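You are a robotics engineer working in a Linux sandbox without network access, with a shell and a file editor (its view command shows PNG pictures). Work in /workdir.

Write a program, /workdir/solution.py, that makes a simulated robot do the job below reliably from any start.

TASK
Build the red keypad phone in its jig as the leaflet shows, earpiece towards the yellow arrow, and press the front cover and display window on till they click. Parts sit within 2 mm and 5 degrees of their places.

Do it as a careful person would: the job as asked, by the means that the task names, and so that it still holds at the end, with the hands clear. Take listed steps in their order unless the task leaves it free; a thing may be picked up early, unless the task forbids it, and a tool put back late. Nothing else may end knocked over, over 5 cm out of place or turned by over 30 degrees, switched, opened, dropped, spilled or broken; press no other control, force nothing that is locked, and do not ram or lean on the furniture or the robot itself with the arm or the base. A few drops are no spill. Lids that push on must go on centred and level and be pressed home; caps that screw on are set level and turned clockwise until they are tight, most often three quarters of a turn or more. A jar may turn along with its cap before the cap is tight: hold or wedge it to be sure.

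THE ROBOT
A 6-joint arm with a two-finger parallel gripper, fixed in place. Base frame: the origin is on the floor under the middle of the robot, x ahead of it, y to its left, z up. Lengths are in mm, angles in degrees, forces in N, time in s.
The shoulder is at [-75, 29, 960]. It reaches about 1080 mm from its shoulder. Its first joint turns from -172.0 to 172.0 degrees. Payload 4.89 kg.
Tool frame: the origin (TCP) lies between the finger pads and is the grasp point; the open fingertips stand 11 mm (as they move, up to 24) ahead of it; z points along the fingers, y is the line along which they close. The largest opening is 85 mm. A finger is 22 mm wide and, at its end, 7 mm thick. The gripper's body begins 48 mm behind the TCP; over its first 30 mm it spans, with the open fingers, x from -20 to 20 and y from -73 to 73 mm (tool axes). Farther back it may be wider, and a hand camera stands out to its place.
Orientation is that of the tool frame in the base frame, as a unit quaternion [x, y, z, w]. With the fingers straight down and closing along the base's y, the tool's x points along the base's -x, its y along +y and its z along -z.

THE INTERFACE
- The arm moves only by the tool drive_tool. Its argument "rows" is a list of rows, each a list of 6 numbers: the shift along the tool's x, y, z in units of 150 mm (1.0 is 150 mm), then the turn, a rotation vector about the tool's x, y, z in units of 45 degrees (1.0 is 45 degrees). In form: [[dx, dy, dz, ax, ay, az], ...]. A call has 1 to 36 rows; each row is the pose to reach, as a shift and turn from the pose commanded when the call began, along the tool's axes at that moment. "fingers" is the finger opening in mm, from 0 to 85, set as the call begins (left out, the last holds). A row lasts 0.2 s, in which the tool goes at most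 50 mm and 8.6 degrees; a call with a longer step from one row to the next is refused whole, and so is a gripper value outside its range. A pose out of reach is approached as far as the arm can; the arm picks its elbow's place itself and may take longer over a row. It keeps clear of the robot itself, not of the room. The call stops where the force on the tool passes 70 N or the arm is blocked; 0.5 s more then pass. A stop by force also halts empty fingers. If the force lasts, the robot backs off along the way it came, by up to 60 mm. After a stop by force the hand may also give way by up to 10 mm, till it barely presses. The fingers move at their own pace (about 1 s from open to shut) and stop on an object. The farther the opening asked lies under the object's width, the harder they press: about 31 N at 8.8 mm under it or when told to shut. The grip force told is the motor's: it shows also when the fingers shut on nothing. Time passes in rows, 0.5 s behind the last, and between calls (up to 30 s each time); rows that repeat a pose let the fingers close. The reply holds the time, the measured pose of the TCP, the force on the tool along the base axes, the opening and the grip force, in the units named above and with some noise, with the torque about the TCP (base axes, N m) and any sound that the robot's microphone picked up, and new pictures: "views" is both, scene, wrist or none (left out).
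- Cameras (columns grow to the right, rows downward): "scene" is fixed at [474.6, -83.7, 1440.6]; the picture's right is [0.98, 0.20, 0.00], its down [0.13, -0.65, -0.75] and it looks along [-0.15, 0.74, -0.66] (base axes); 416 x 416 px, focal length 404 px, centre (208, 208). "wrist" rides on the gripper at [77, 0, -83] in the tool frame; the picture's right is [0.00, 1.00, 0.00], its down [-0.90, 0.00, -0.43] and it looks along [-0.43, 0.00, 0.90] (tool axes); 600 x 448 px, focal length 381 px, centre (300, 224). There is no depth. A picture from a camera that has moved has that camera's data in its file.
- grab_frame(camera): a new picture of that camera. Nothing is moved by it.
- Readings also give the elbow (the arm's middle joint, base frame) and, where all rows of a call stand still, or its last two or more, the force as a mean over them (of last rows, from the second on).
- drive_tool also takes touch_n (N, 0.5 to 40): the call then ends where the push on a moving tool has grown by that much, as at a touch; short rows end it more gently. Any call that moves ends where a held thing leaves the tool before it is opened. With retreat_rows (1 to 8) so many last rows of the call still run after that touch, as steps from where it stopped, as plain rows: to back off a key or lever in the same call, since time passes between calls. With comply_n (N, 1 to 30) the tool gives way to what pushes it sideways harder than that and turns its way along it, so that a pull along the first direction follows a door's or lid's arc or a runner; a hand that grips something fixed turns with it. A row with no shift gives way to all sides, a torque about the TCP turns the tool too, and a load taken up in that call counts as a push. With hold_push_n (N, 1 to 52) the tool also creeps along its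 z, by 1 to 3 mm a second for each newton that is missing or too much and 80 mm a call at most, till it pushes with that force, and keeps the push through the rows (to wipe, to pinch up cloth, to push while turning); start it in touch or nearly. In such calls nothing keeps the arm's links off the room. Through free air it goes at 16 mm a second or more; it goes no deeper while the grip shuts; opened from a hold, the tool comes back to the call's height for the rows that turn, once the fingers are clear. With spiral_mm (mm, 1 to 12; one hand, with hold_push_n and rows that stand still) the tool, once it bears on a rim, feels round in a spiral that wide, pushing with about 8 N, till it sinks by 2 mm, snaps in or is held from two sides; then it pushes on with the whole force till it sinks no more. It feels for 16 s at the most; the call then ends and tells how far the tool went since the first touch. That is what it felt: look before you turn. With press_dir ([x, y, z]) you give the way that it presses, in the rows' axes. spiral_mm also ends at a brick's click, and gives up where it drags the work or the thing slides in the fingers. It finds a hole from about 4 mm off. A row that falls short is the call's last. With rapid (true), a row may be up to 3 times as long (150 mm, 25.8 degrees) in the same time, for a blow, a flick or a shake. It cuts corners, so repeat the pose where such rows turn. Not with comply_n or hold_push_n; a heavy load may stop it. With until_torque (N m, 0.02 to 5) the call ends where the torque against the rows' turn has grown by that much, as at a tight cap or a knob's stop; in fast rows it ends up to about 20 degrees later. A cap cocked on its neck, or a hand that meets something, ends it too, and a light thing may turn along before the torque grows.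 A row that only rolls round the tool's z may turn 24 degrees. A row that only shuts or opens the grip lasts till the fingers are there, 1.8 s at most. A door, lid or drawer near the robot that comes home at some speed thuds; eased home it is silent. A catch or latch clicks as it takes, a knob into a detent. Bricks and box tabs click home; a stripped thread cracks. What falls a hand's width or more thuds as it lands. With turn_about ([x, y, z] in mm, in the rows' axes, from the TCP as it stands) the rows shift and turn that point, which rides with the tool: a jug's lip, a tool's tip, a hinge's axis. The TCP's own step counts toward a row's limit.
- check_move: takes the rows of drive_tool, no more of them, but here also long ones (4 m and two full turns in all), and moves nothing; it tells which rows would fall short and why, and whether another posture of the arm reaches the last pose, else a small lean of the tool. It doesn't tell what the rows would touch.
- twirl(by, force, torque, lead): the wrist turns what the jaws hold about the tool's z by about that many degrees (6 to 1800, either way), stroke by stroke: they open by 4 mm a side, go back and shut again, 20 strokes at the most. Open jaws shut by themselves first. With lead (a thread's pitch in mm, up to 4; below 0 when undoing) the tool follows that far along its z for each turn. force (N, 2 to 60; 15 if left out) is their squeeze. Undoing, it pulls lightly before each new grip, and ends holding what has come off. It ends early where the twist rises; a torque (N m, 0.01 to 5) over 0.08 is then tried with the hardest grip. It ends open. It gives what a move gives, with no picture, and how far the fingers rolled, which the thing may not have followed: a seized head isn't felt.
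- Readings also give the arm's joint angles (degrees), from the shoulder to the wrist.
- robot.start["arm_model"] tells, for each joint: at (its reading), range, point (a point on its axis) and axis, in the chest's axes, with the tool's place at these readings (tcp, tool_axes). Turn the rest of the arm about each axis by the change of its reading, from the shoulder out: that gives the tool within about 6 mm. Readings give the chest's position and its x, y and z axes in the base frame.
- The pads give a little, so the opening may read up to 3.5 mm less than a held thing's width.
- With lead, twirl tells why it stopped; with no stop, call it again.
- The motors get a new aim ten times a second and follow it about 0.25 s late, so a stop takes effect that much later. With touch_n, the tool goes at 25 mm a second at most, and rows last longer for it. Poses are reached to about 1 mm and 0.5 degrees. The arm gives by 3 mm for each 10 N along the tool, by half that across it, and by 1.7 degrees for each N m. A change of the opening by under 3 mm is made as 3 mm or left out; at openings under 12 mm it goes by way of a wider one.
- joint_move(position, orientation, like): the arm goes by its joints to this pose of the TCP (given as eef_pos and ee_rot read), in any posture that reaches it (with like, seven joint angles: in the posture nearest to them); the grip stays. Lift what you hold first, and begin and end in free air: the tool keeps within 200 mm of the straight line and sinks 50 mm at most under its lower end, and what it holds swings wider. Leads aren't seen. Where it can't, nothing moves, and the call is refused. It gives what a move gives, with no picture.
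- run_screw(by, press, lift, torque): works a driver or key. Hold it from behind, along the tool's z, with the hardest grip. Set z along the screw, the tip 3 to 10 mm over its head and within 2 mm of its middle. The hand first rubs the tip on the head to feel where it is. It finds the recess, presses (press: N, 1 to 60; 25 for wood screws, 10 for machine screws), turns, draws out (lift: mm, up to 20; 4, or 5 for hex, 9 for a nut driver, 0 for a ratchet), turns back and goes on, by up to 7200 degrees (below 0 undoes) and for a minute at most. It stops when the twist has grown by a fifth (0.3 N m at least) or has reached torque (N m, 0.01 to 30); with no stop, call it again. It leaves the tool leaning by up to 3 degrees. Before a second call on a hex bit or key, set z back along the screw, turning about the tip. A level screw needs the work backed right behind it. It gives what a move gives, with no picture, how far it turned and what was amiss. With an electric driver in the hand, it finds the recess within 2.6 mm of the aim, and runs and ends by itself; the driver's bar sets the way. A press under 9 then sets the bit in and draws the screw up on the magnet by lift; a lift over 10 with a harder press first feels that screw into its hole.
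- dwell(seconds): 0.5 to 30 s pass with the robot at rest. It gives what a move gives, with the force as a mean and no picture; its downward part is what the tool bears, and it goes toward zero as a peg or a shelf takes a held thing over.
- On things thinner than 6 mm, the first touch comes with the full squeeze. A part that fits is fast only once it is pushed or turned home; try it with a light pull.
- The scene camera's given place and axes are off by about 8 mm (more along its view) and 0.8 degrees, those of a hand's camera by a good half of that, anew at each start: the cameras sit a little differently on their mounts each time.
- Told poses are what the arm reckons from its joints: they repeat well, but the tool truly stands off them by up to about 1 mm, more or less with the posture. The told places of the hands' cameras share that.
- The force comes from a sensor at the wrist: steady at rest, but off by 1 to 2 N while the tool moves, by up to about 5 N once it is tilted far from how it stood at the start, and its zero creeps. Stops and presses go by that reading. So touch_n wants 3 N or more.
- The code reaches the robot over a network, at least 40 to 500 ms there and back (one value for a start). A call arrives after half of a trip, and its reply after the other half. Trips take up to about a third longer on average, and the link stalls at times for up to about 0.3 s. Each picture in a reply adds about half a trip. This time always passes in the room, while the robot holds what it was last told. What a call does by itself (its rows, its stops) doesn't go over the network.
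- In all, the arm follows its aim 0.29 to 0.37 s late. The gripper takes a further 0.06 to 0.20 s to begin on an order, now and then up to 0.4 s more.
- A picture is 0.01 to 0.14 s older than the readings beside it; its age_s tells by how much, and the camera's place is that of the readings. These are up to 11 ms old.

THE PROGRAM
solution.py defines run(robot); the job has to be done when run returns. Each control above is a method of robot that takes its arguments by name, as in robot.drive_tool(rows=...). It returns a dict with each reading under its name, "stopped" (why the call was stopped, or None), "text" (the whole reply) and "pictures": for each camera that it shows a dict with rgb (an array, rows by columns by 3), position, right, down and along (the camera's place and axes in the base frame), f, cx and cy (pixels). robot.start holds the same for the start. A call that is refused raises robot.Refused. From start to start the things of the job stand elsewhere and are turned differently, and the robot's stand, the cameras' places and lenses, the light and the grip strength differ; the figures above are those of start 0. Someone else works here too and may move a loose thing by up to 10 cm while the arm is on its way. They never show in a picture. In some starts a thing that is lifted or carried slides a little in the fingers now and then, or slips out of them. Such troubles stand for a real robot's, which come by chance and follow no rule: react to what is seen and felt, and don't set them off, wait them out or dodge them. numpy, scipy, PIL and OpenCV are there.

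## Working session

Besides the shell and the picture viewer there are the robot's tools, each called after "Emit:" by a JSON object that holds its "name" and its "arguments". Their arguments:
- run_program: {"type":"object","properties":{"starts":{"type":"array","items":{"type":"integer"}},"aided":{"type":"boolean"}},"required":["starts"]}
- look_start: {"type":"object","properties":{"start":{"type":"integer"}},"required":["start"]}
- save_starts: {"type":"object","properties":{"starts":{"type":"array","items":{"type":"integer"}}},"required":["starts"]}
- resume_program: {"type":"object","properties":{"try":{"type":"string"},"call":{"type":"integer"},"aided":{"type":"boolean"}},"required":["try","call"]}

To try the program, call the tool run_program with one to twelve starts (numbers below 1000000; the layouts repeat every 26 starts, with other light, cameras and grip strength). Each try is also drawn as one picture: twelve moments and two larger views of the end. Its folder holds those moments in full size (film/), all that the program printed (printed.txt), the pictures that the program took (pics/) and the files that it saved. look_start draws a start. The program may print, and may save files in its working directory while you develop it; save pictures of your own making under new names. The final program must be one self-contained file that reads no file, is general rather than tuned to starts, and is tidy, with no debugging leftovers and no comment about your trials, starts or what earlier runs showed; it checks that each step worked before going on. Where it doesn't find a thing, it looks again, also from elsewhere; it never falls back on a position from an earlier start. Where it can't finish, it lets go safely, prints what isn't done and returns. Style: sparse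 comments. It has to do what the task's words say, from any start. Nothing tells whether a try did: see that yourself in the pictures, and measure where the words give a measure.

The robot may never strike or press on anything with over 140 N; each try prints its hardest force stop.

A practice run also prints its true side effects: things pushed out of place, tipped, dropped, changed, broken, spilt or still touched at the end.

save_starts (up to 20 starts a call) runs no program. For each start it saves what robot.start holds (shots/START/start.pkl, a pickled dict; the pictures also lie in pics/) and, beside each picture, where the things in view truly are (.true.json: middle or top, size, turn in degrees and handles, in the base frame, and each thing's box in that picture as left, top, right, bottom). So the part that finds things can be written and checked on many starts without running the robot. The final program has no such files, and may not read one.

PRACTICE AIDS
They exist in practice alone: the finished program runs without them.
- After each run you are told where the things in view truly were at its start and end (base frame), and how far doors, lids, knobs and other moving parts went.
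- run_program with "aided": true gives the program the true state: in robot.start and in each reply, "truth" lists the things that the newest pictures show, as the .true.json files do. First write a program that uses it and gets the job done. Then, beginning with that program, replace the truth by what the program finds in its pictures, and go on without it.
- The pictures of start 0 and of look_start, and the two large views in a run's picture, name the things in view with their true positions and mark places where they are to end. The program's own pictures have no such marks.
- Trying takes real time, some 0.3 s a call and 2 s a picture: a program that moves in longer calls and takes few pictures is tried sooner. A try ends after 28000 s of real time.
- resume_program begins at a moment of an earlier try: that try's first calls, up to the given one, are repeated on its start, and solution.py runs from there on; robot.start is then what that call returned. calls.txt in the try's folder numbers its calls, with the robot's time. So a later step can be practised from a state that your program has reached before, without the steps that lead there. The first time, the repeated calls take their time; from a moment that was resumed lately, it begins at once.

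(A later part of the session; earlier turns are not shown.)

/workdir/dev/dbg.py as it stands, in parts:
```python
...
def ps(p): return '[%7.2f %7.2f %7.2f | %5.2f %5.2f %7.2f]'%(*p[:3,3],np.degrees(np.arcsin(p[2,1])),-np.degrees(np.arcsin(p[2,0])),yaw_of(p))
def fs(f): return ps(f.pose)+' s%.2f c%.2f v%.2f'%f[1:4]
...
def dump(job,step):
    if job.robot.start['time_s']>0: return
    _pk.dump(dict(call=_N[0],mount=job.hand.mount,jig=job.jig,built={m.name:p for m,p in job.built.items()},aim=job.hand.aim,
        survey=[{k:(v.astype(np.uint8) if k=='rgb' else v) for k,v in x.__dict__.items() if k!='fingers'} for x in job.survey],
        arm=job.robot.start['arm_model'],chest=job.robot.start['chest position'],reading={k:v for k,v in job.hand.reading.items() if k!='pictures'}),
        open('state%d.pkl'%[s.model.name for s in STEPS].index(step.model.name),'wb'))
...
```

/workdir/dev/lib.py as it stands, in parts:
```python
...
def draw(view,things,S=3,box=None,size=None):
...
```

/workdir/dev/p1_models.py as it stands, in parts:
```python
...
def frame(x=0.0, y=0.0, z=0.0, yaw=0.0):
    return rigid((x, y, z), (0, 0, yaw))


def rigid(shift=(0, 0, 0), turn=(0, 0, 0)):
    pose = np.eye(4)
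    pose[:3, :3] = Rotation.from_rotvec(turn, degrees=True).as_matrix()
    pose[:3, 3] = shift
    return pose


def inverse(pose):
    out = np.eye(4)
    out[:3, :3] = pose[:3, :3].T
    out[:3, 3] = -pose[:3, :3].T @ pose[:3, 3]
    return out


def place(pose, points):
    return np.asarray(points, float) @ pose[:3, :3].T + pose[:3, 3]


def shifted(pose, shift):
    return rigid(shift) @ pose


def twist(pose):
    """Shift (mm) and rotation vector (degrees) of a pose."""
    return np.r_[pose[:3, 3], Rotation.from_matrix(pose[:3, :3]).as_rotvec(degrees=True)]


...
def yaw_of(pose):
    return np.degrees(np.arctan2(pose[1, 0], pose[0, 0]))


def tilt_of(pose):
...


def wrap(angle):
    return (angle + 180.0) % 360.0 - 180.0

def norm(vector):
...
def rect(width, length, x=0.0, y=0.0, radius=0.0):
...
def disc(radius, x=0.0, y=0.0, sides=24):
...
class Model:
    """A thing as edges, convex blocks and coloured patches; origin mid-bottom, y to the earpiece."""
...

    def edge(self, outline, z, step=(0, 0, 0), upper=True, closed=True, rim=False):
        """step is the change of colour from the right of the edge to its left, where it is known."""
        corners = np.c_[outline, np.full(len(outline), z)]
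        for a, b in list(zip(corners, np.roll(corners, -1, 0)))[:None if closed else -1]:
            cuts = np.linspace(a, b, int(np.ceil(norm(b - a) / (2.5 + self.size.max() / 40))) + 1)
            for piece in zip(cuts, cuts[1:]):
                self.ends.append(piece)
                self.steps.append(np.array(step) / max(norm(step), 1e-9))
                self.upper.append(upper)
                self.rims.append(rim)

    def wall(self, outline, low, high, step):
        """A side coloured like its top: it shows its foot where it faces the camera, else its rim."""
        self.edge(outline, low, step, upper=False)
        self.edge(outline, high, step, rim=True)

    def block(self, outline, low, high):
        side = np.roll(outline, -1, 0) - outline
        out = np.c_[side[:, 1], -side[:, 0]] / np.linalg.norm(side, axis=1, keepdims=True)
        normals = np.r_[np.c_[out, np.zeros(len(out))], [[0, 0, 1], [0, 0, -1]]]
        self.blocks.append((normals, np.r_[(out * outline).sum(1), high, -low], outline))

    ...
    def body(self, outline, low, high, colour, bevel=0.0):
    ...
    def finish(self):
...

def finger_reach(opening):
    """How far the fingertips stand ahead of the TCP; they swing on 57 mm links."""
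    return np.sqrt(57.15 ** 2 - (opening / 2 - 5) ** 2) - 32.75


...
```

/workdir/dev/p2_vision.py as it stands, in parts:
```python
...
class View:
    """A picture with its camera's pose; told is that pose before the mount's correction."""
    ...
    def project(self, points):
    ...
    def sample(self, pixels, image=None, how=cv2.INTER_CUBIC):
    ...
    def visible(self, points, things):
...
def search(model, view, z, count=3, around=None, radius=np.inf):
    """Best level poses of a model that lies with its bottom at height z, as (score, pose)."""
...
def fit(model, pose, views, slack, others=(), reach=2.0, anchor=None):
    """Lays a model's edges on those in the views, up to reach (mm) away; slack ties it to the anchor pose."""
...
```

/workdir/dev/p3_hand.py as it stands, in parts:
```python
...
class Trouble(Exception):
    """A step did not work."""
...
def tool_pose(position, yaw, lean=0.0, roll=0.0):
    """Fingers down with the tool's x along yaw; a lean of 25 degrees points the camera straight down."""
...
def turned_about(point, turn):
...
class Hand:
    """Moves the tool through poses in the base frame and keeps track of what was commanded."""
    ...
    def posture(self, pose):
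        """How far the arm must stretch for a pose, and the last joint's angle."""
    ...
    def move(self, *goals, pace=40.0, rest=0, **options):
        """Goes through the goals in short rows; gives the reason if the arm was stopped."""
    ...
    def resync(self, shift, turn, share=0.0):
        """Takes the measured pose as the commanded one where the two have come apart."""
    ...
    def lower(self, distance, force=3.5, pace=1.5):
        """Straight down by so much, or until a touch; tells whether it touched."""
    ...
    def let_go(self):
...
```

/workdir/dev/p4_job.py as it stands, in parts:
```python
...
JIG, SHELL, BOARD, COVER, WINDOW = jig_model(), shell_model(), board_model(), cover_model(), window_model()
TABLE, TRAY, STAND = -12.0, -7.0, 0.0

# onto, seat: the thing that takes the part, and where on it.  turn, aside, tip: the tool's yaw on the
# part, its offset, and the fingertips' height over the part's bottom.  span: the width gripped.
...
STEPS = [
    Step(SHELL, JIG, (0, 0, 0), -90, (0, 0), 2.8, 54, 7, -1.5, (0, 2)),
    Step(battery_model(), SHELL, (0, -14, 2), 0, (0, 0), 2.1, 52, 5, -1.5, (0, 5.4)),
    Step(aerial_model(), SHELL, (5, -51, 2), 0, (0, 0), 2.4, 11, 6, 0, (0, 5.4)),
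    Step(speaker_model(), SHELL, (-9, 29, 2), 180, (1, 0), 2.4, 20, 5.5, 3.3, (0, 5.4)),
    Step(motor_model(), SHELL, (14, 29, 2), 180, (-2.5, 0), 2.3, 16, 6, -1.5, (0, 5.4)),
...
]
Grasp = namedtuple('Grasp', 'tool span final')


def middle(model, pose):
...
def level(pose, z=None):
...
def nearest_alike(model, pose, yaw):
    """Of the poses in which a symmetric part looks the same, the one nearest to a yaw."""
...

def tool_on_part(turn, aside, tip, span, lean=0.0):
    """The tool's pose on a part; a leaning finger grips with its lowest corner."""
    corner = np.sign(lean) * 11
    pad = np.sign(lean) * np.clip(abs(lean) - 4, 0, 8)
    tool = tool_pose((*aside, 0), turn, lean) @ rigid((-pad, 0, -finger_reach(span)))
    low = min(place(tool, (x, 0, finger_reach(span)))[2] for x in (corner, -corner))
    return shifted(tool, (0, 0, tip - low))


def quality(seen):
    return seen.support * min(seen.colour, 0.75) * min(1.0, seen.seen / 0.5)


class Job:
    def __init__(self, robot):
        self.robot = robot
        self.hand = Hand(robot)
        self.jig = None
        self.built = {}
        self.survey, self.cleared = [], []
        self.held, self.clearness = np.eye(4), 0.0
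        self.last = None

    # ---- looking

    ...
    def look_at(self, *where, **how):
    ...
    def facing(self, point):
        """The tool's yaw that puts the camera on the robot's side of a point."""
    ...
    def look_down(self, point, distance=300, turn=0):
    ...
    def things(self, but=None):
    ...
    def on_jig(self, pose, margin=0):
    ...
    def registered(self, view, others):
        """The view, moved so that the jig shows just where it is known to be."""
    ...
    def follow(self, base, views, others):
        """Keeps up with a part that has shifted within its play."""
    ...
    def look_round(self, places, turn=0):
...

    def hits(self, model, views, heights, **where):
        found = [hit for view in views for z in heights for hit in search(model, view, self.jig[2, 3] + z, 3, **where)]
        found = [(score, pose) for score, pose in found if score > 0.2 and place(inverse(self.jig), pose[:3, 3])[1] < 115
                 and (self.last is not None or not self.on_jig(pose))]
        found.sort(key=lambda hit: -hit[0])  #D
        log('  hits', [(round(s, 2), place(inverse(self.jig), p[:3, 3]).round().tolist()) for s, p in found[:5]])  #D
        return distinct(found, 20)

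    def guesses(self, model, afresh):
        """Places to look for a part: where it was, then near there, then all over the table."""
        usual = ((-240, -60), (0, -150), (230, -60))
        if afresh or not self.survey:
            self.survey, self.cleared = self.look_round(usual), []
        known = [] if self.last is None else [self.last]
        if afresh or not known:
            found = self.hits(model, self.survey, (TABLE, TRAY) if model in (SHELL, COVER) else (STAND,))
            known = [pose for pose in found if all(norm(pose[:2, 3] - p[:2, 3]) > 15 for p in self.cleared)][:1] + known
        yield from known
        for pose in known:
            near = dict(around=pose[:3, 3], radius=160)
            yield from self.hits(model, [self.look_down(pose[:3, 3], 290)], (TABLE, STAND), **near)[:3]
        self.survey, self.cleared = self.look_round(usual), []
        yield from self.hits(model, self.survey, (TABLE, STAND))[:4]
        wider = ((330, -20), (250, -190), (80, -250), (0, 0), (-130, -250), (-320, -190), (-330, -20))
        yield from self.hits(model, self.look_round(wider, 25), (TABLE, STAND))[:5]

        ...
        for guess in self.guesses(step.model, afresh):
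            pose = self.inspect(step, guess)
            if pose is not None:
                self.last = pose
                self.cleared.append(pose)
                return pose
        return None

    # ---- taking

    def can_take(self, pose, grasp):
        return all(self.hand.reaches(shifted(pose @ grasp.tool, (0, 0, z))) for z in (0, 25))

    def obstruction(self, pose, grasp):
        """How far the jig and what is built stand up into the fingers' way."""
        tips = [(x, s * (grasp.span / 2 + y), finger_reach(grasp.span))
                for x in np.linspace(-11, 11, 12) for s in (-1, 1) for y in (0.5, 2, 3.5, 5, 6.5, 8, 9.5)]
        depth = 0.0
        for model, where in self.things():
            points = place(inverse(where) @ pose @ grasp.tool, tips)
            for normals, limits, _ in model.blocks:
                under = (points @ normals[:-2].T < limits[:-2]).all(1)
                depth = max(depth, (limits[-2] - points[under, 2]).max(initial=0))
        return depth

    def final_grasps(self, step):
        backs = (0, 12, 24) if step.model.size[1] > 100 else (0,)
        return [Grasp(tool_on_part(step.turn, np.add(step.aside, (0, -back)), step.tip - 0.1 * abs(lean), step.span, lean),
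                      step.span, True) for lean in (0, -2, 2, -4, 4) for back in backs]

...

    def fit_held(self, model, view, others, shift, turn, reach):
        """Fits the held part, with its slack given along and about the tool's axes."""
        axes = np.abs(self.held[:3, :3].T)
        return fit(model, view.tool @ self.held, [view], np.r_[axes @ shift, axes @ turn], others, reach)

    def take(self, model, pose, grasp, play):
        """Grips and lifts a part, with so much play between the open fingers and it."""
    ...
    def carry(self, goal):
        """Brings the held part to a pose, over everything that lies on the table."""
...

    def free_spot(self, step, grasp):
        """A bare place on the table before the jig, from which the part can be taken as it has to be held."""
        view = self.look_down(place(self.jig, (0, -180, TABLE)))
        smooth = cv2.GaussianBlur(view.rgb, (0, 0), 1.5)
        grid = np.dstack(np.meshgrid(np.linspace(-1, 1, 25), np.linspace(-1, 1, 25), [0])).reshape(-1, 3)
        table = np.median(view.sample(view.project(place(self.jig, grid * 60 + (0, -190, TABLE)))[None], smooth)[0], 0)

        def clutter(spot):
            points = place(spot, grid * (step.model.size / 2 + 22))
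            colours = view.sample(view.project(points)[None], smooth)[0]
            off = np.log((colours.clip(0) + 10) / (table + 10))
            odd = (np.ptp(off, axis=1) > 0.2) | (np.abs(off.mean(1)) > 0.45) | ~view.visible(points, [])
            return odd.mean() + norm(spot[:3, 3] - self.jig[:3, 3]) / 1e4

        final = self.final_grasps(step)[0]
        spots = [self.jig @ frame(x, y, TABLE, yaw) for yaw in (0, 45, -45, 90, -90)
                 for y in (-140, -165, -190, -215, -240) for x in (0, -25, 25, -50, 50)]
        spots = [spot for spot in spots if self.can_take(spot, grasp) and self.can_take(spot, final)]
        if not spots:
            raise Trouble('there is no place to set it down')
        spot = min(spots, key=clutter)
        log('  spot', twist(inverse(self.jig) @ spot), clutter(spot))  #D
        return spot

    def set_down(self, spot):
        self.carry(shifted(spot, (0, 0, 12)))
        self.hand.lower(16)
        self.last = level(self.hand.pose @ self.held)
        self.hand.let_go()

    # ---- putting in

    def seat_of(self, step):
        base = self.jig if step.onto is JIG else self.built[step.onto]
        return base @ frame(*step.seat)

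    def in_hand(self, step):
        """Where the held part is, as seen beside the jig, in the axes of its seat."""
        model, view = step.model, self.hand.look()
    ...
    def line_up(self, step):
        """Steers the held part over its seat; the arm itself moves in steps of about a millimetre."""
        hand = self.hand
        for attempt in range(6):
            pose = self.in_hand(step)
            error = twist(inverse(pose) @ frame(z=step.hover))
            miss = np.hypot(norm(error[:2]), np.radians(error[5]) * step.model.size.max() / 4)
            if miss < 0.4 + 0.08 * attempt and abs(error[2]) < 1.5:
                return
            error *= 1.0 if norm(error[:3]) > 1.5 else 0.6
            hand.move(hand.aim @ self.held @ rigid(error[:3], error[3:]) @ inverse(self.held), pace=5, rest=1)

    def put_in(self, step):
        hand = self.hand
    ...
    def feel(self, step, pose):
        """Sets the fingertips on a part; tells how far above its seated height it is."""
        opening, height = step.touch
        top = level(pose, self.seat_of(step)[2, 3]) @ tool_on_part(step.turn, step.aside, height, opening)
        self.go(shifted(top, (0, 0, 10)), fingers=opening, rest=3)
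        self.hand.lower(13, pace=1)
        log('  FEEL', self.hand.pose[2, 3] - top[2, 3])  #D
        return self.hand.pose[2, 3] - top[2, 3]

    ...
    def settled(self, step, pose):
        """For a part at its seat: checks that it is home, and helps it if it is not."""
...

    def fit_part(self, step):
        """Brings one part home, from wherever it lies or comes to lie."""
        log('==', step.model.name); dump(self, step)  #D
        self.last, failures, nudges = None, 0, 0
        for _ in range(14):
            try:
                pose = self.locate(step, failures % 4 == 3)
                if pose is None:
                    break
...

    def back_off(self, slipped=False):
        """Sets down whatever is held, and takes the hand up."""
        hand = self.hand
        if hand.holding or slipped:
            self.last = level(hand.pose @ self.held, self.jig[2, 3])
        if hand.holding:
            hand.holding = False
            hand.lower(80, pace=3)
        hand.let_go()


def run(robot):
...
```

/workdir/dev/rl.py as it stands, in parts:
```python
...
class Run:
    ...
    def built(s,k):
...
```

```bash
cd /workdir && python - <<'E'
import cv2,glob,numpy as np
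f=sorted(glob.glob('/workdir/runs/017_start14/pics/*_wrist.png'))
ims=[cv2.putText(cv2.imread(f[p]),str(p),(10,30),0,1,(0,0,255),2) for p in (49,50,51,52,53,54)]
cv2.imwrite('/tmp/a.png',np.vstack([np.hstack(ims[i:i+3]) for i in (0,3)]))
E
```

```text
(no output)
```

View /tmp/a.png

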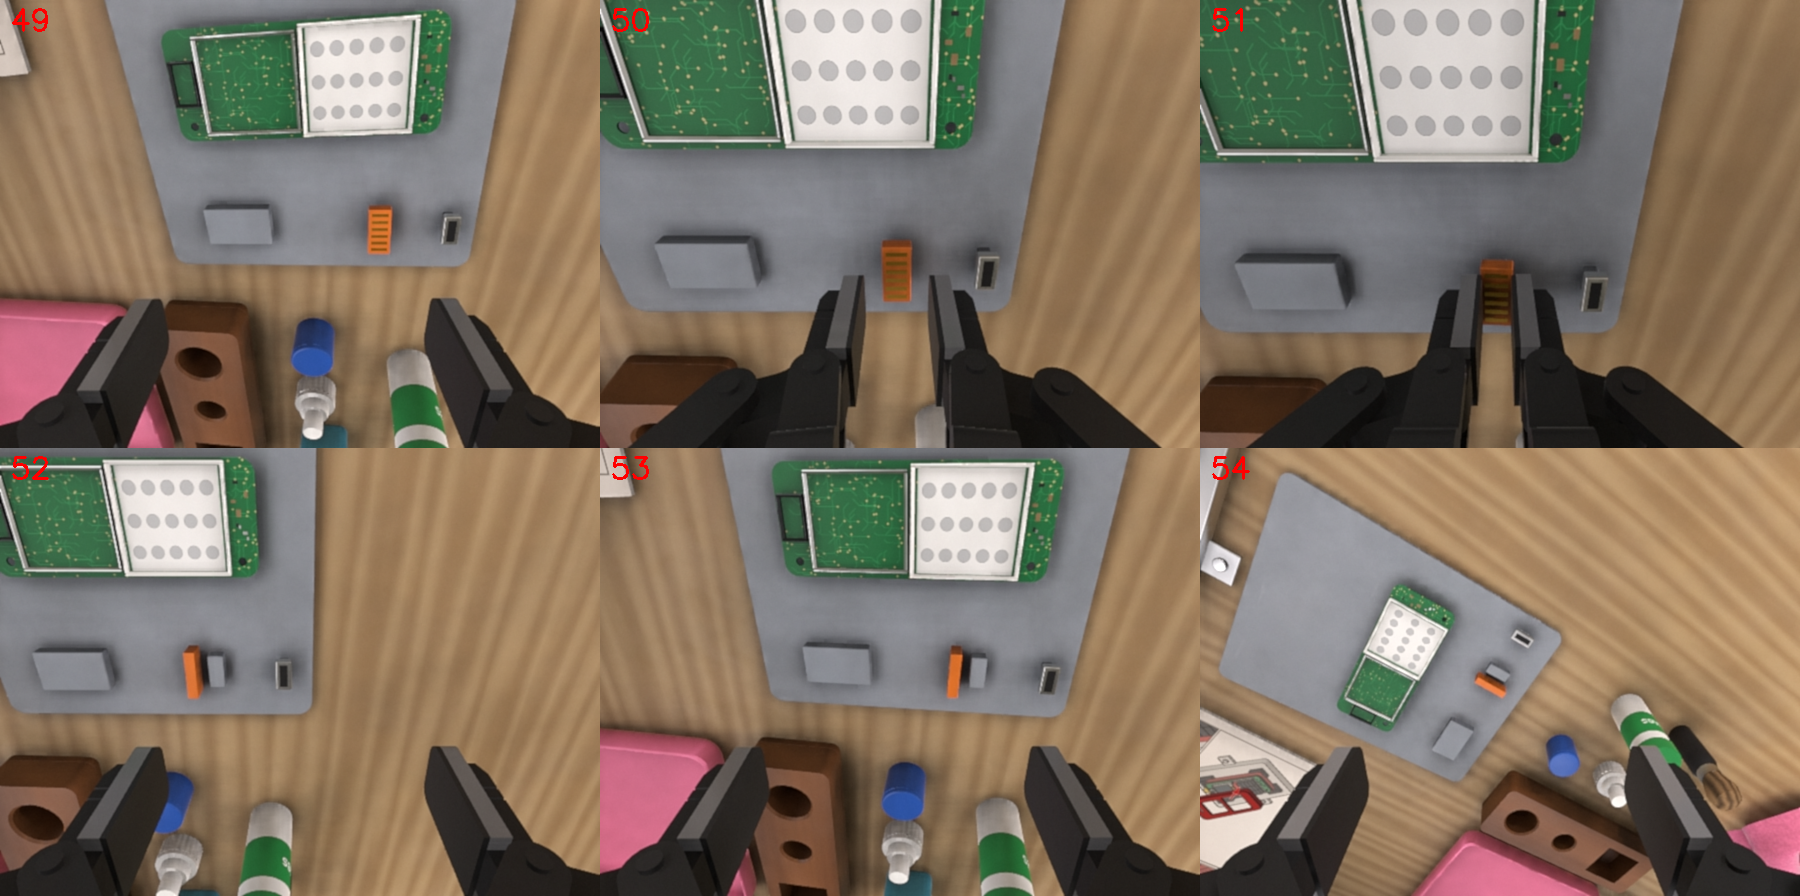

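```bash
cd /workdir
cat > dev/t11.py <<'E'
exec(open('/workdir/dev/rl.py').read())
exec(open('/workdir/dev/p3_hand.py').read());exec(open('/workdir/dev/p4_job.py').read())
class R: pass
for s in range(26):
    r=R();r.start=pickle.load(open(f'/workdir/shots/{s}/start.pkl','rb'))
    h=Hand(r)
    sc,pose=max(search(JIG,View(r.start['pictures']['scene']),752,2),key=lambda x:x[0])
    jig=frame(*pose[:3,3],-45)
    out=[];P={JIG:jig}
    for st in STEPS:
        seat=P[st.model]=P[st.onto]@frame(*st.seat)
        t=seat@tool_on_part(st.turn,st.aside,st.tip,st.span)
        out.append(h.posture(shifted(t,(0,0,20)))[0])
    print(s,h.base.round(),pose[:2,3].round(),np.round(out).astype(int))
E
python dev/t11.py; for r in 015_start1 017_start8; do python - <<E
exec(open('/workdir/dev/rl.py').read())
r=Run('$r');print(r.st[0]['arm']['point'][0],r.st[0]['chest'],r.jig[:3,3])
E
done; sed -n '/== earpiece/,/== key/p' runs/015_start1/printed.txt | cut -c1-150
```

```text
0 [ 60.   0. 960.] [456. 657.] [660 647 610 691 687 661 684 716 639 661 685]
1 [ 60.  -0. 960.] [535. 735.] [769 756 719 800 796 770 793 825 748 770 794]
2 [ 60.   0. 960.] [389. 785.] [745 732 697 776 769 746 768 798 725 746 769]
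3 [ 60.   0. 960.] [421. 696.] [677 664 628 708 702 678 701 732 656 678 702]
4 [ 60.   0. 960.] [507. 623.] [660 646 609 691 688 660 684 717 638 661 685]
5 [ 60.   0. 960.] [527. 658.] [700 686 649 731 728 701 724 757 678 701 725]
6 [ 60.  -0. 960.] [430. 637.] [629 616 579 660 655 630 653 685 608 630 654]
7 [ 60.   0. 960.] [475. 671.] [682 668 632 713 709 683 706 738 661 683 707]
8 [ 60.   0. 960.] [537. 714.] [752 738 701 782 779 752 776 808 730 753 776]
9 [ 60.  -0. 960.] [491. 714.] [727 714 677 758 754 728 752 783 706 728 752]
10 [ 60.   0. 960.] [429. 638.] [630 616 580 661 656 630 654 686 609 631 655]
11 [ 60.   0. 960.] [464. 660.] [667 653 616 698 693 667 691 723 645 668 692]
12 [ 60.   0. 960.] [436. 763.] [744 731 694 775 769 745 768 798 723 745 768]
13 [ 60.  -0. 960.] [531. 627.] [677 663 626 707 705 677 701 734 655 678 702]
14 [ 60.  -0. 960.] [475. 705.] [712 698 661 743 738 712 736 767 690 713 736]
15 [ 60.   0. 960.] [410. 655.] [635 622 585 666 661 636 659 690 614 636 660]
16 [ 60.  -0. 960.] [498. 704.] [722 709 672 753 749 723 747 778 701 723 747]
17 [ 60.  -0. 960.] [510. 755.] [772 759 722 803 799 773 796 828 751 773 797]
18 [ 60.   0. 960.] [495. 704.] [721 707 670 752 747 721 745 777 699 722 746]
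19 [ 60.   0. 960.] [441. 727.] [714 701 664 745 739 714 738 769 693 715 738]
20 [ 60.  -0. 960.] [357. 731.] [682 669 633 713 705 682 705 735 662 683 705]
21 [ 60.   0. 960.] [396. 812.] [772 759 723 803 795 772 795 825 751 773 795]
22 [ 60.   0. 960.] [332. 755.] [695 683 648 726 718 696 718 748 676 697 719]
23 [ 60.   0. 960.] [376. 698.] [658 645 609 689 683 659 682 712 638 659 682]
24 [ 60.   0. 960.] [428. 720.] [702 689 652 733 727 702 725 756 681 703 726]
25 [ 60.   0. 960.] [532. 704.] [741 727 690 771 768 741 765 797 719 742 765]
[60.0, 0.0, 0.0] [0.1, -0.1, 960.0] [537.88 735.64 753.07]
[60.0, 0.0, 0.0] [0.1, 0.2, 960.1] [538.43 734.62 751.19]
c248 p86 == earpiece
c248 p86   hits [(0.87, [-294.0, -79.0, 0.0]), (0.52, [224.0, -9.0, 0.0]), (0.5, [221.0, -18.0, 0.0]), (0.46, [-273.0, 54.0, -0.0])]
c252 p88     twin 0.51 0.51 0.15
c252 p88   inspect [ 274.21  887.60  752.20 |  3.16 -0.57  120.64] s0.69 c0.97 v1.00 q0.51 [-293.83  -79.2    -0.7 ]
c254 p89   before [ 0.19 -0.11 -0.   -0.01 -0.    0.18] s0.66 c0.97 v1.00
c256 p89   at False high 0.19
c258 p90   gripped 16.00 17.80 [ 0.05  0.07  0.51 -0.07  0.27 -0.3 ] s0.69 c0.97 v0.91
c261 p91     base [ 0.07  0.04  0.04  0.   -0.   -0.07] s0.67 c0.87 v0.63
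c261 p91   held [ 0.02  0.05  0.    0.16  0.03 -0.22] s0.74 c0.96 v0.91 off [-0.57  0.37 13.38  0.21  0.15 -0.19]
c263 p92     base [ 0.03  0.04  0.03  0.   -0.    0.08] s0.66 c0.87 v0.61
c263 p92   held [ 0.01  0.02  0.    0.1   0.03 -0.14] s0.74 c0.90 v0.91 off [ 0.86 -0.44  5.09 -0.03  0.13 -0.18]
c265 p93     base [ 0.04  0.03  0.01  0.   -0.    0.01] s0.67 c0.85 v0.59
c265 p93   held [ 0.01  0.04  0.    0.12  0.02 -0.12] s0.74 c0.90 v0.91 off [ 0.17  0.38  5.02  0.07  0.14 -0.13]
c266 p93   down [0.0, 0.6, 1.0]
c267 p94     base [ 0.11 -0.28  0.02  0.   -0.   -0.11] s0.69 c0.87 v0.55
c267 p94   held [ 0.01 -0.    0.    0.06  0.02 -0.14] s0.72 c0.93 v0.91 off [-0.36  0.04  1.51 -0.02 -0.14  0.28]
c273 p96     base [-0.03  0.07  0.03  0.01 -0.   -0.06] s0.66 c0.87 v0.67
c273 p96     twin 0.57 0.57 0.21
c273 p96   inspect [ 575.64  771.89  763.03 | -0.23  0.96  135.30] s0.76 c0.97 v1.00 q0.57 [ 1.04 52.36  9.78]
c273 p96   CHECK [-0.31 -0.22  0.21  0.24 -0.96  0.31]
c274 p96   resync [ 0.71  0.02 -4.7  -0.55 -1.97  0.12]
c275 p96   resync [ 2.19 -0.04 -3.9  -0.33 -1.88  0.23]
c276 p96   resync [ 3.54 -0.81 -2.5  -0.26 -1.47  0.23]
c277 p96   FEEL -0.10
c278 p96 == key mat
```

```bash
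cd /workdir && cat > /tmp/t.py <<'E'
exec(open('/workdir/dev/rl.py').read())
exec(open('/workdir/dev/p3_hand.py').read());exec(open('/workdir/dev/p4_job.py').read())
for lean in (-22,-6,0,6,22):
    t=tool_on_part(0,(0,0),1.0,52,lean)
    print(lean,place(t,[(x,0,finger_reach(52)) for x in (-11,11)]).round(1).tolist(),'cam',place(t,(77,0,-83)).round())
E
python /tmp/t.py; grep -A12 "== battery" runs/017_start19/printed.txt | cut -c1-150
python - <<'E'
import cv2,glob,numpy as np
f=sorted(glob.glob('/workdir/runs/017_start19/pics/*_wrist.png'))
ims=[cv2.putText(cv2.imread(f[p]),str(p),(10,30),0,1,(0,0,255),2) for p in (35,36,37)]
cv2.imwrite('/tmp/a.png',np.hstack(ims))
E
```

```text
-22 [[-2.8, 0.0, 9.2], [17.6, -0.0, 1.0]] cam [118.   0.  72.]
-6 [[-9.0, 0.0, 3.3], [12.9, -0.0, 1.0]] cam [89.  0. 97.]
0 [[-11.0, 0.0, 1.0], [11.0, 0.0, 1.0]] cam [ 77.   0. 104.]
6 [[-12.9, -0.0, 1.0], [9.0, 0.0, 3.3]] cam [ 64.   0. 113.]
22 [[-17.6, -0.0, 1.0], [2.8, 0.0, 9.2]] cam [ 25.   0. 130.]
c74 p31 == battery
c74 p31   hits [(0.81, [-297.0, 38.0, -0.0]), (0.51, [-218.0, -31.0, -0.0]), (0.4, [-295.0, 20.0, -0.0])]
c78 p33     twin 0.55 0.55 0.10
c78 p33   inspect [ 248.18  937.21  751.46 |  0.02 -0.07  -43.21] s0.73 c0.87 v1.00 q0.55 [-297.29   36.95   -0.44]
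c80 p34   spot [   0. -140.  -12.    0.    0.    0.] 0.01
c82 p35   before [-0.1  -0.26 -0.02  0.01 -0.02  0.  ] s0.76 c0.85 v1.00
c84 p35   at False high -0.79
c86 p36   gripped 51.80 16.40 [-0.41  0.03 -0.25 -0.06 -0.35  0.07] s0.75 c0.76 v0.83
c88 p36   stop: stopped in row 11: the held thing left the tool; the commanded pose is now the measured on [ 322.40  667.50  795.20 | -0.31 17.67  -44
battery: it slipped out of the fingers
c88 p36   TROUBLE [ 322.40  667.50  795.20 | -0.31 17.67  -44.67]
c94 p38     twin 0.54 0.54 0.10
c94 p38   inspect [ 309.75  712.38  742.63 |  0.11 11.01  -60.67] s0.72 c0.90 v1.00 q0.54 [-94.31 -77.69  -9.04]
```

View /tmp/a.png

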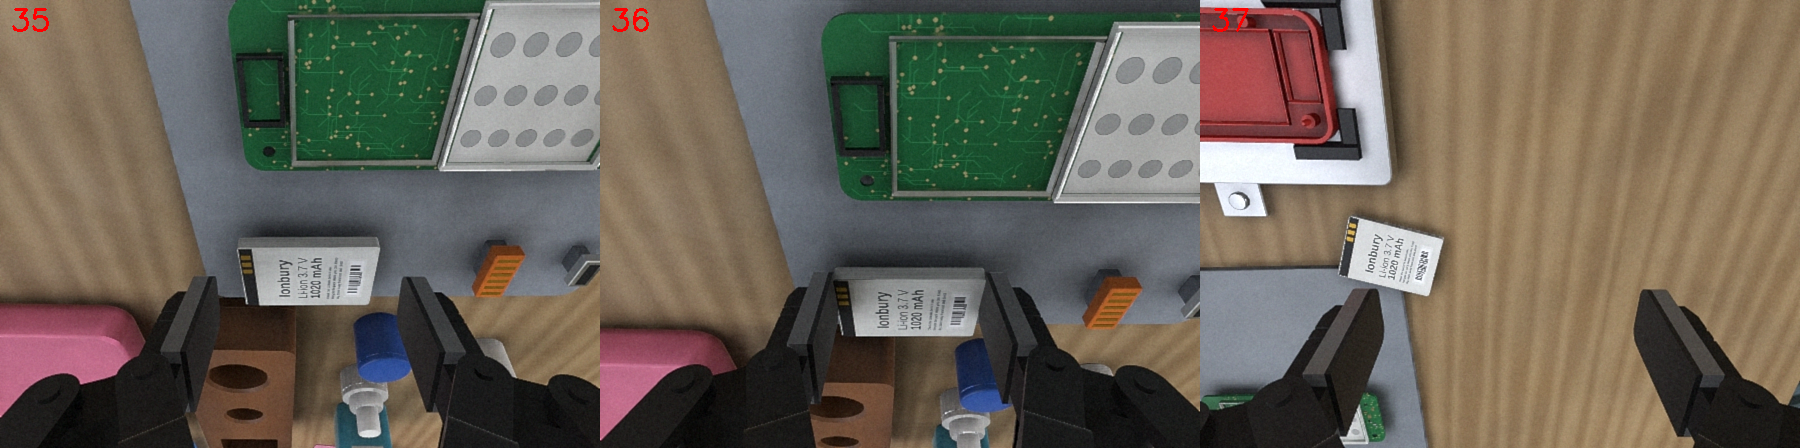

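```bash
cd /workdir && cp -r dev /tmp/dev_017 && python - <<'E'
s=open('dev/p1_models.py').read()
s=s.replace("self.blocks.append((normals, np.r_[(out * outline).sum(1), high, -low], outline))","self.blocks.append((normals, np.r_[(out * outline).sum(1), high, -low]))")
s=s.replace('''def finger_reach(opening):''','''def overturned_model(part, colour, roll):
    """A small part without its markings, rolled about its long axis, which lies along x."""
    length, width, height = part.size[:2].max(), part.size[:2].min(), part.size[2]
    outline = rect(length - 0.2, width - 0.2) if part.period else disc(length / 2)
    m = Model(part.name, (length, width, height), 360 if roll % 90 else 180 if roll else part.period)
    m.body(outline, 0, height, colour)
    for corner in outline if part.period else ():
        m.piece((*corner, 0), (*corner, height))
    m.finish()
    pose = rigid(turn=(roll, 0, 0)) @ frame(z=-height / 2)
    m.size = 2 * place(pose, m.ends).max((0, 1))
    pose[2, 3] += m.size[2] / 2
    m.ends, m.spots = place(pose, m.ends), place(pose, m.spots * (0.85, 0.6, 0.5))
    m.upper = m.ends[:, :, 2].mean(1) > 0.3 * m.size[2]
    m.blocks = [(normals @ pose[:3, :3].T, limits - normals @ inverse(pose)[:3, 3]) for normals, limits in m.blocks]
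    return m


def finger_reach(opening):''')
old=s[s.index("    def edge(self"):s.index("    def wall(")]
new='''    def piece(self, start, end, step=(0, 0, 0), upper=True, rim=False):
        """step is the change of colour from the right of the edge to its left, where it is known."""
        cuts = np.linspace(start, end, int(np.ceil(norm(np.subtract(end, start)) / (2.5 + self.size.max() / 40))) + 1)
        for ends in zip(cuts, cuts[1:]):
            self.ends.append(ends)
            self.steps.append(np.array(step) / max(norm(step), 1e-9))
            self.upper.append(upper)
            self.rims.append(rim)

    def edge(self, outline, z, step=(0, 0, 0), upper=True, closed=True, rim=False):
        corners = np.c_[outline, np.full(len(outline), z)]
        for start, end in list(zip(corners, np.roll(corners, -1, 0)))[:None if closed else -1]:
            self.piece(start, end, step, upper, rim)

'''
s=s.replace(old,new)
open('dev/p1_models.py','w').write(s)

s=open('dev/p2_vision.py').read()
s=s.replace("for normals, limits, _ in model.blocks:","for normals, limits in model.blocks:")
open('dev/p2_vision.py','w').write(s)

s=open('dev/p4_job.py').read()
s=s.replace("for normals, limits, _ in model.blocks:","for normals, limits in model.blocks:")
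s=s.replace('''Grasp = namedtuple('Grasp', 'tool span final')
''','''OVERTURNED = {step.model: [overturned_model(step.model, colour, roll) for roll in (0, 90, 45)]
              for step, colour in zip(STEPS, (None, None, 'orange', 'dark', 'blue', None, None, 'silver')) if colour}
Grasp = namedtuple('Grasp', 'tool span lean final')
''')
old=s[s.index("def tool_on_part("):s.index("def quality(")]
new='''def tool_on_part(turn, aside, tip, span, lean=0.0):
    """The tool's pose on a part; a leaning finger grips with its lowest corner."""
    towards_corner = np.sign(lean) * np.interp(abs(lean), (4, 12, 30, 45), (0, 7, 8, 11))
    tool = tool_pose((*aside, 0), turn, lean) @ rigid((towards_corner, 0, -finger_reach(span)))
    low = min(place(tool, (x, 0, finger_reach(span)))[2] for x in (-11, 11))
    return shifted(tool, (0, 0, tip - low))


def grasp_at(turn, aside, tip, span, lean, final):
    return Grasp(tool_on_part(turn, aside, tip, span, lean), span, lean, final)


'''
s=s.replace(old,new)

old=s[s.index("    def guesses(self, model, afresh):"):s.index("    # ---- taking")]
new='''    def overturned(self, model):
        """The other shapes that a part may show once it has been handled."""
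        return [] if self.last is None else OVERTURNED.get(model, [])

    def likely(self, model, views, count, **where):
        yield from self.hits([model], views, (TABLE, STAND), **where)[:count]
        yield from self.hits(self.overturned(model), views, (TABLE, STAND), **where)[:count]

    def guesses(self, model, afresh):
        """Places to look for a part: where it was, then near there, then all over the table."""
        usual = ((-240, -60), (0, -150), (230, -60))
        if afresh or not self.survey:
            self.survey, self.cleared = self.look_round(usual), []
        known = [] if self.last is None else [self.last]
        if afresh or not known:
            found = self.hits([model], self.survey, (TABLE, TRAY) if model in (SHELL, COVER) else (STAND,))
            known = [pose for pose in found if all(norm(pose[:2, 3] - p[:2, 3]) > 15 for p in self.cleared)][:1] + known
        yield from known
        for pose in known:
            yield from self.likely(model, [self.look_down(pose[:3, 3], 290)], 3, around=pose[:3, 3], radius=160)
        self.survey, self.cleared = self.look_round(usual), []
        yield from self.likely(model, self.survey, 4)
        wider = ((330, -20), (250, -190), (80, -250), (0, 0), (-130, -250), (-320, -190), (-330, -20))
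        yield from self.likely(model, self.look_round(wider, 25), 5)

    def best_fit(self, model, guess, views, others):
        def laid(pose):
            return fit(model, pose, views, (30, 30, 4, 6, 6, 30), others, 3 + model.size.max() / 30)
        heights = self.jig[2, 3] + np.array((TABLE, TRAY, STAND) + ((5, 10, 16) if others else ()))
        fits = [laid(guess)]
        for z in sorted(heights, key=lambda z: abs(z - guess[2, 3])):
            fits += [laid(pose) for _, pose in search(model, views[0], z, 1, guess[:3, 3], 30)]
            if max(map(quality, fits)) > SURE:
                break
        else:
            start = max(fits, key=quality).pose
            fits += [laid(start @ turned_about(middle(model, np.eye(4)), (*tilt, 0)))
                     for tilt in np.r_[disc(12, sides=4), disc(24, sides=8)]]
        best = max(fits, key=quality)
        fits = [laid(best.pose), laid(best.pose @ frame(yaw=model.period / 2))]
        log('    twin', '%.2f %.2f %.2f' % tuple(map(quality, [best] + fits)))  #D
        return max(fits + [best], key=quality)

    def inspect(self, step, guess):
        """The shape that the part shows and its pose, from two close views of a place; None if it is not there."""
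        model, others = step.model, []
        guess = nearest_alike(model, guess, yaw_of(self.jig))
        near = self.on_jig(guess, 15)
        yaw = yaw_of(self.jig) - 90 if near else yaw_of(guess) + step.turn
        if abs(wrap(yaw - self.facing(guess[:3, 3]))) > 100:
            yaw += 180
        distance = max(160 + 0.3 * model.size.max(), 0 if near else 188 + self.jig[2, 3] - guess[2, 3])
        views = [self.look_at(middle(model, guess), yaw, distance, aside=aside) for aside in (-42, 42)]
        if near:
            views = [self.registered(view, [(model, guess)]) for view in views]
            self.follow(step.onto, views, [(model, guess)])
            others = self.things()
        fits = {model: self.best_fit(model, guess, views, others)}
        if quality(fits[model]) < SURE:
            fits.update({shape: self.best_fit(shape, guess, views, others) for shape in self.overturned(model)})
        for shape, f in list(fits.items())[::-1]: log('  inspect' if shape is model else '  shape', fs(f), 'q%.2f' % quality(f), place(inverse(self.jig), f.pose[:3, 3]))  #D
        shape = max(fits, key=lambda shape: quality(fits[shape]) - 0.06 * (shape is not model))
        best, pose = fits[shape], fits[shape].pose
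        if best.support < 0.4 or best.colour < 0.4 or quality(best) < 0.25 + 0.06 * (shape is not model):
            return None
        z = min(self.jig[2, 3] + np.array([TABLE, TRAY, STAND]), key=lambda z: abs(z - pose[2, 3]))
        if not near and abs(z - pose[2, 3]) < 1.2 and np.radians(tilt_of(pose)) * shape.size[:2].min() < 1.2:
            pose = fit(shape, level(pose, 0.6 * z + 0.4 * pose[2, 3]), views, (3, 3, 0.02, 0.05, 0.05, 3), reach=1).pose
        return shape, nearest_alike(shape, pose, yaw_of(self.jig))

    def locate(self, step, afresh):
        for guess in self.guesses(step.model, afresh):
            found = self.inspect(step, guess)
            if found:
                self.last = found[1]
                self.cleared.append(self.last)
                return found
        return None, None

'''
s=s.replace(old,new)
s=s.replace('''    def hits(self, model, views, heights, **where):
        found = [hit for view in views for z in heights for hit in search(model, view, self.jig[2, 3] + z, 3, **where)]
''','''    def hits(self, shapes, views, heights, **where):
        found = [hit for shape in shapes for view in views for z in heights
                 for hit in search(shape, view, self.jig[2, 3] + z, 3, **where)]
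''')
s=s.replace("TABLE, TRAY, STAND = -12.0, -7.0, 0.0\n","TABLE, TRAY, STAND = -12.0, -7.0, 0.0\nSURE = 0.38\n")

old=s[s.index("    def final_grasps("):s.index("    def fit_held(")]
new='''    def final_grasps(self, step, shape):
        """The grasps with which a part can be put in its seat or, if it lies overturned, be turned over."""
        if shape is not step.model:
            return [grasp_at(90, (0, 0), 0.9, shape.size[0], 58, True)]
        backs = (0, 12, 24) if shape.size[1] > 100 else (0,)
        grasps = [grasp_at(step.turn, np.add(step.aside, (0, -back)), step.tip - 0.1 * abs(lean), step.span, lean, True)
                  for lean in (0, -2, 2, -4, 4, -5, -6, -8) for back in backs]
        grasps = [grasp for grasp in grasps if self.can_take(self.seat_of(step), grasp)]
        if not grasps:
            raise Trouble('its seat is out of reach')
        return [grasp for grasp in grasps if abs(grasp.lean) <= max(4, abs(grasps[0].lean))]

    def grasps(self, step, shape, pose):
        """One grasp within reach for each way of taking a part, the best first."""
        upright = shape is step.model
        staged = self.spot is not None and norm(pose[:3, 3] - self.spot[:3, 3]) < 30
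        ways = [self.final_grasps(step, shape)] if upright or staged else []
        usual = step.turn if upright else 90
        for across, along in ((usual, 0), (usual + 90, 0), (usual, -0.3), (usual, 0.3)):
            span = step.span if upright and across == usual else shape.size[int(across % 180 == 0)]
            aside = along * shape.size[:2] * np.abs(frame(yaw=across)[:2, 0])
            if span < 60:
                ways.append([grasp_at(turn, aside, min(step.tip, 1.0), span, lean, False)
                             for lean in sorted(range(-36, 37, 2), key=abs) for turn in (across, across + 180)])
        found = [next((grasp for grasp in way if self.can_take(pose, grasp)), None) for way in ways]
        return sorted(filter(None, found), key=lambda grasp: self.obstruction(pose, grasp) // 1.5)

'''
s=s.replace(old,new)

old=s[s.index("    def free_spot("):s.index("    # ---- putting in")]
new='''    def free_spot(self, step, shape, grasp):
        """A bare place on the table before the jig, from which the part can be taken as it has to be held."""
        view = self.look_down(place(self.jig, (0, -180, TABLE)))
        smooth = cv2.GaussianBlur(view.rgb, (0, 0), 1.5)
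        grid = np.dstack(np.meshgrid(np.linspace(-1, 1, 25), np.linspace(-1, 1, 25), [0])).reshape(-1, 3)
        table = np.median(view.sample(view.project(place(self.jig, grid * 60 + (0, -190, TABLE)))[None], smooth)[0], 0)

        def clutter(spot):
            points = place(spot, grid * (shape.size / 2 + (22 if shape is step.model else 40)))
            colours = view.sample(view.project(points)[None], smooth)[0]
            off = np.log((colours.clip(0) + 10) / (table + 10))
            odd = (np.ptp(off, axis=1) > 0.2) | (np.abs(off.mean(1)) > 0.45) | ~view.visible(points, [])
            return odd.mean() + norm(spot[:3, 3] - self.jig[:3, 3]) / 1e4

        final = self.final_grasps(step, shape)[0]
        yaws = (0, 45, -45, 90, -90) if shape is step.model else (50, 65)
        spots = [self.jig @ frame(x, y, TABLE, yaw) for yaw in yaws
                 for y in (-140, -165, -190, -215, -240) for x in (0, -25, 25, -50, 50)]
        spots = [spot for spot in spots if self.can_take(spot, grasp) and self.can_take(spot, final)]
        if not spots:
            raise Trouble('there is no place to set it down')
        self.spot = min(spots, key=clutter)
        log('  spot', twist(inverse(self.jig) @ self.spot), clutter(self.spot))  #D
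        return self.spot

    def set_down(self, pose):
        self.carry(shifted(pose, (0, 0, 14)))
        self.hand.lower(20)
        self.last = level(self.hand.pose @ self.held, self.jig[2, 3] + TABLE)
        self.hand.let_go()

    def turn_over(self, shape, pose):
        """Gives the held part nearly a quarter turn, always the same way round, and lets it tip the rest."""
        self.set_down(level(pose) @ turned_about(middle(shape, np.eye(4)), (TURN_OVER, 0, 0)))

'''
s=s.replace(old,new)
s=s.replace("SURE = 0.38\n","SURE = 0.38\nTURN_OVER = 78\n")
s=s.replace("        self.last = None\n\n    # ---- looking","        self.last, self.spot = None, None\n\n    # ---- looking")
s=s.replace('''            hand.move(hand.aim @ self.held @ rigid(error[:3], error[3:]) @ inverse(self.held), pace=5, rest=1)
''','''            hand.move(hand.aim @ self.held @ rigid(error[:3], error[3:]) @ inverse(self.held), pace=5, rest=1)
            hand.resync(2.5, 1.0)
''')
s=s.replace('''        top = level(pose, self.seat_of(step)[2, 3]) @ tool_on_part(step.turn, step.aside, height, opening)
''','''        lean = self.final_grasps(step, step.model)[0].lean
        top = level(pose, self.seat_of(step)[2, 3]) @ tool_on_part(step.turn, step.aside, height, opening, lean)
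''')
old=s[s.index("    def fit_part("):s.index("    def back_off(")]
new='''    def shift(self, step, shape, pose, failures):
        """Takes a part and brings it one stage on: into its seat, onto its next side, or to a free spot."""
        grasps = self.grasps(step, shape, pose)
        if not grasps:
            raise Trouble('it is out of reach')
        grasp = grasps[failures // 2 % len(grasps)]
        spot = None if grasp.final else self.free_spot(step, shape, grasp)
        self.take(shape, pose, grasp, 6 if self.on_jig(pose, 15) or failures % 2 else 11)
        if not grasp.final:
            self.set_down(spot)
        elif shape is step.model:
            self.put_in(step)
        else:
            self.turn_over(shape, pose)

    def fit_part(self, step):
        """Brings one part home, from wherever it lies or comes to lie."""
        log('==', step.model.name); dump(self, step)  #D
        self.last, self.spot, failures, nudges = None, None, 0, 0
        for _ in range(20):
            try:
                shape, pose = self.locate(step, failures % 4 == 3)
                if pose is None:
                    break
                off = twist(inverse(self.seat_of(step)) @ pose)
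                if shape is step.model and norm(off[:2]) < 4.5 and abs(off[5]) < 15 and nudges < 3:
                    if self.settled(step, pose):
                        self.built[shape] = level(pose, self.seat_of(step)[2, 3])
                        return
                    nudges += 1
                    if step.touch:
                        continue
                nudges = 0
                self.shift(step, shape, pose, failures)
                failures = 0
            except Trouble as trouble:
                print('%s: %s' % (step.model.name, trouble))
                log('  TROUBLE', ps(self.hand.pose))  #D
                failures = 0 if isinstance(trouble, Slip) else failures + 1
                self.back_off(isinstance(trouble, Slip))
        raise Trouble('the %s could not be fitted' % step.model.name)

'''
s=s.replace(old,new)
open('dev/p4_job.py','w').write(s)
E
cat > /tmp/t.py <<'E'
exec(open('/workdir/dev/rl.py').read())
exec(open('/workdir/dev/p3_hand.py').read());exec(open('/workdir/dev/p4_job.py').read())
def log(*a): print(*a)
for lean in (-22,-6,0,6,22,58):
    t=tool_on_part(0,(0,0),1.0,26,lean)
    print(lean,place(t,[(x,0,finger_reach(26)) for x in (-11,11)]).round(1).tolist(),'cam',place(t,(77,0,-83)).round())
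g=tool_on_part(90,(0,0),0.9,26,58)
for a in (78,-78):
    t=turned_about((0,0,2.75),(a,0,0))@g
    print(a,t[:3,2].round(2),place(t,[(x,0,finger_reach(26)) for x in (-11,11)]).round(1).tolist())
for k,v in OVERTURNED.items(): print(k.name,[m.size.round(1).tolist() for m in v])
r=Run('017_start14');j=Job.__new__(Job);j.jig=r.jig
views=[r.view(52),r.view(53)];st=STEPS[2];ims=[]
for m in [st.model]+OVERTURNED[st.model]:
    t=time.time();f=j.best_fit(m,frame(250,898,752,136),views,[]);print(fs(f),quality(f),time.time()-t)
    ims.append(draw(views[1],[(m,f.pose)],S=6,box=12,size=400))
    print([(round(s,2),p[:2,3].round().tolist()) for z in (-12,0) for s,p in search(m,r.view(54),752+z,2,(250,898),160)])
cv2.imwrite('/tmp/a.png',np.hstack(ims)[...,::-1])
E
python /tmp/t.py
```

```text
-22 [[-17.2, 0.0, 9.2], [3.2, -0.0, 1.0]] cam [104.   0.  75.]
-6 [[-12.7, 0.0, 3.3], [9.2, -0.0, 1.0]] cam [ 86.   0. 100.]
0 [[-11.0, 0.0, 1.0], [11.0, 0.0, 1.0]] cam [ 77.   0. 108.]
6 [[-9.2, -0.0, 1.0], [12.7, 0.0, 3.3]] cam [ 67.   0. 116.]
22 [[-3.2, -0.0, 1.0], [17.2, 0.0, 9.2]] cam [ 38.   0. 133.]
58 [[0.0, 0.0, 1.0], [11.7, 0.0, 19.7]] cam [-44.   0. 132.]
78 [0.   0.69 0.72] [[0.0, 1.8, 2.4], [0.0, -14.0, 17.6]]
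-78 [ 0.   -0.34 -0.94] [[0.0, -1.8, 2.4], [0.0, 18.9, -5.2]]
aerial block [[25.8, 10.8, 5.4], [25.8, 5.4, 10.8], [25.8, 11.5, 11.5]]
loudspeaker [[20.0, 20.0, 5.4], [20.0, 5.4, 20.0], [20.0, 18.0, 18.0]]
shaker motor [[15.8, 8.8, 5.4], [15.8, 5.4, 8.8], [15.8, 10.0, 10.0]]
earpiece [[15.8, 7.8, 4.0], [15.8, 4.0, 7.8], [15.8, 8.3, 8.3]]
    twin 0.07 0.07 0.07
[ 248.68  912.37  749.13 | 25.45  1.43  137.14] s0.17 c0.42 v1.00 0.0718529193756487 2.4580111503601074
[(0.17, [252.0, 914.0]), (0.14, [259.0, 906.0]), (0.17, [251.0, 908.0]), (0.13, [259.0, 900.0])]
    twin 0.31 0.31 0.08
[ 255.77  906.70  749.84 |  1.76  0.34  135.80] s0.50 c0.61 v0.97 0.30792127134329156 1.661928415298462
[(0.56, [258.0, 911.0]), (0.34, [262.0, 908.0]), (0.56, [257.0, 905.0]), (0.32, [260.0, 901.0])]
    twin 0.51 0.51 0.07
[ 257.91  908.24  745.28 | -0.72  0.02  135.35] s0.68 c0.89 v0.91 0.5080656952993718 0.3184483051300049
[(0.74, [257.0, 908.0]), (0.6, [259.0, 906.0]), (0.71, [256.0, 901.0]), (0.52, [257.0, 906.0])]
    twin 0.51 0.51 0.28
[ 255.04  905.38  746.51 | 44.22  0.02  135.38] s0.68 c0.89 v0.83 0.5078435781722516 1.5410211086273193
[(0.65, [257.0, 909.0]), (0.29, [262.0, 907.0]), (0.61, [255.0, 903.0]), (0.3, [259.0, 899.0])]
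```

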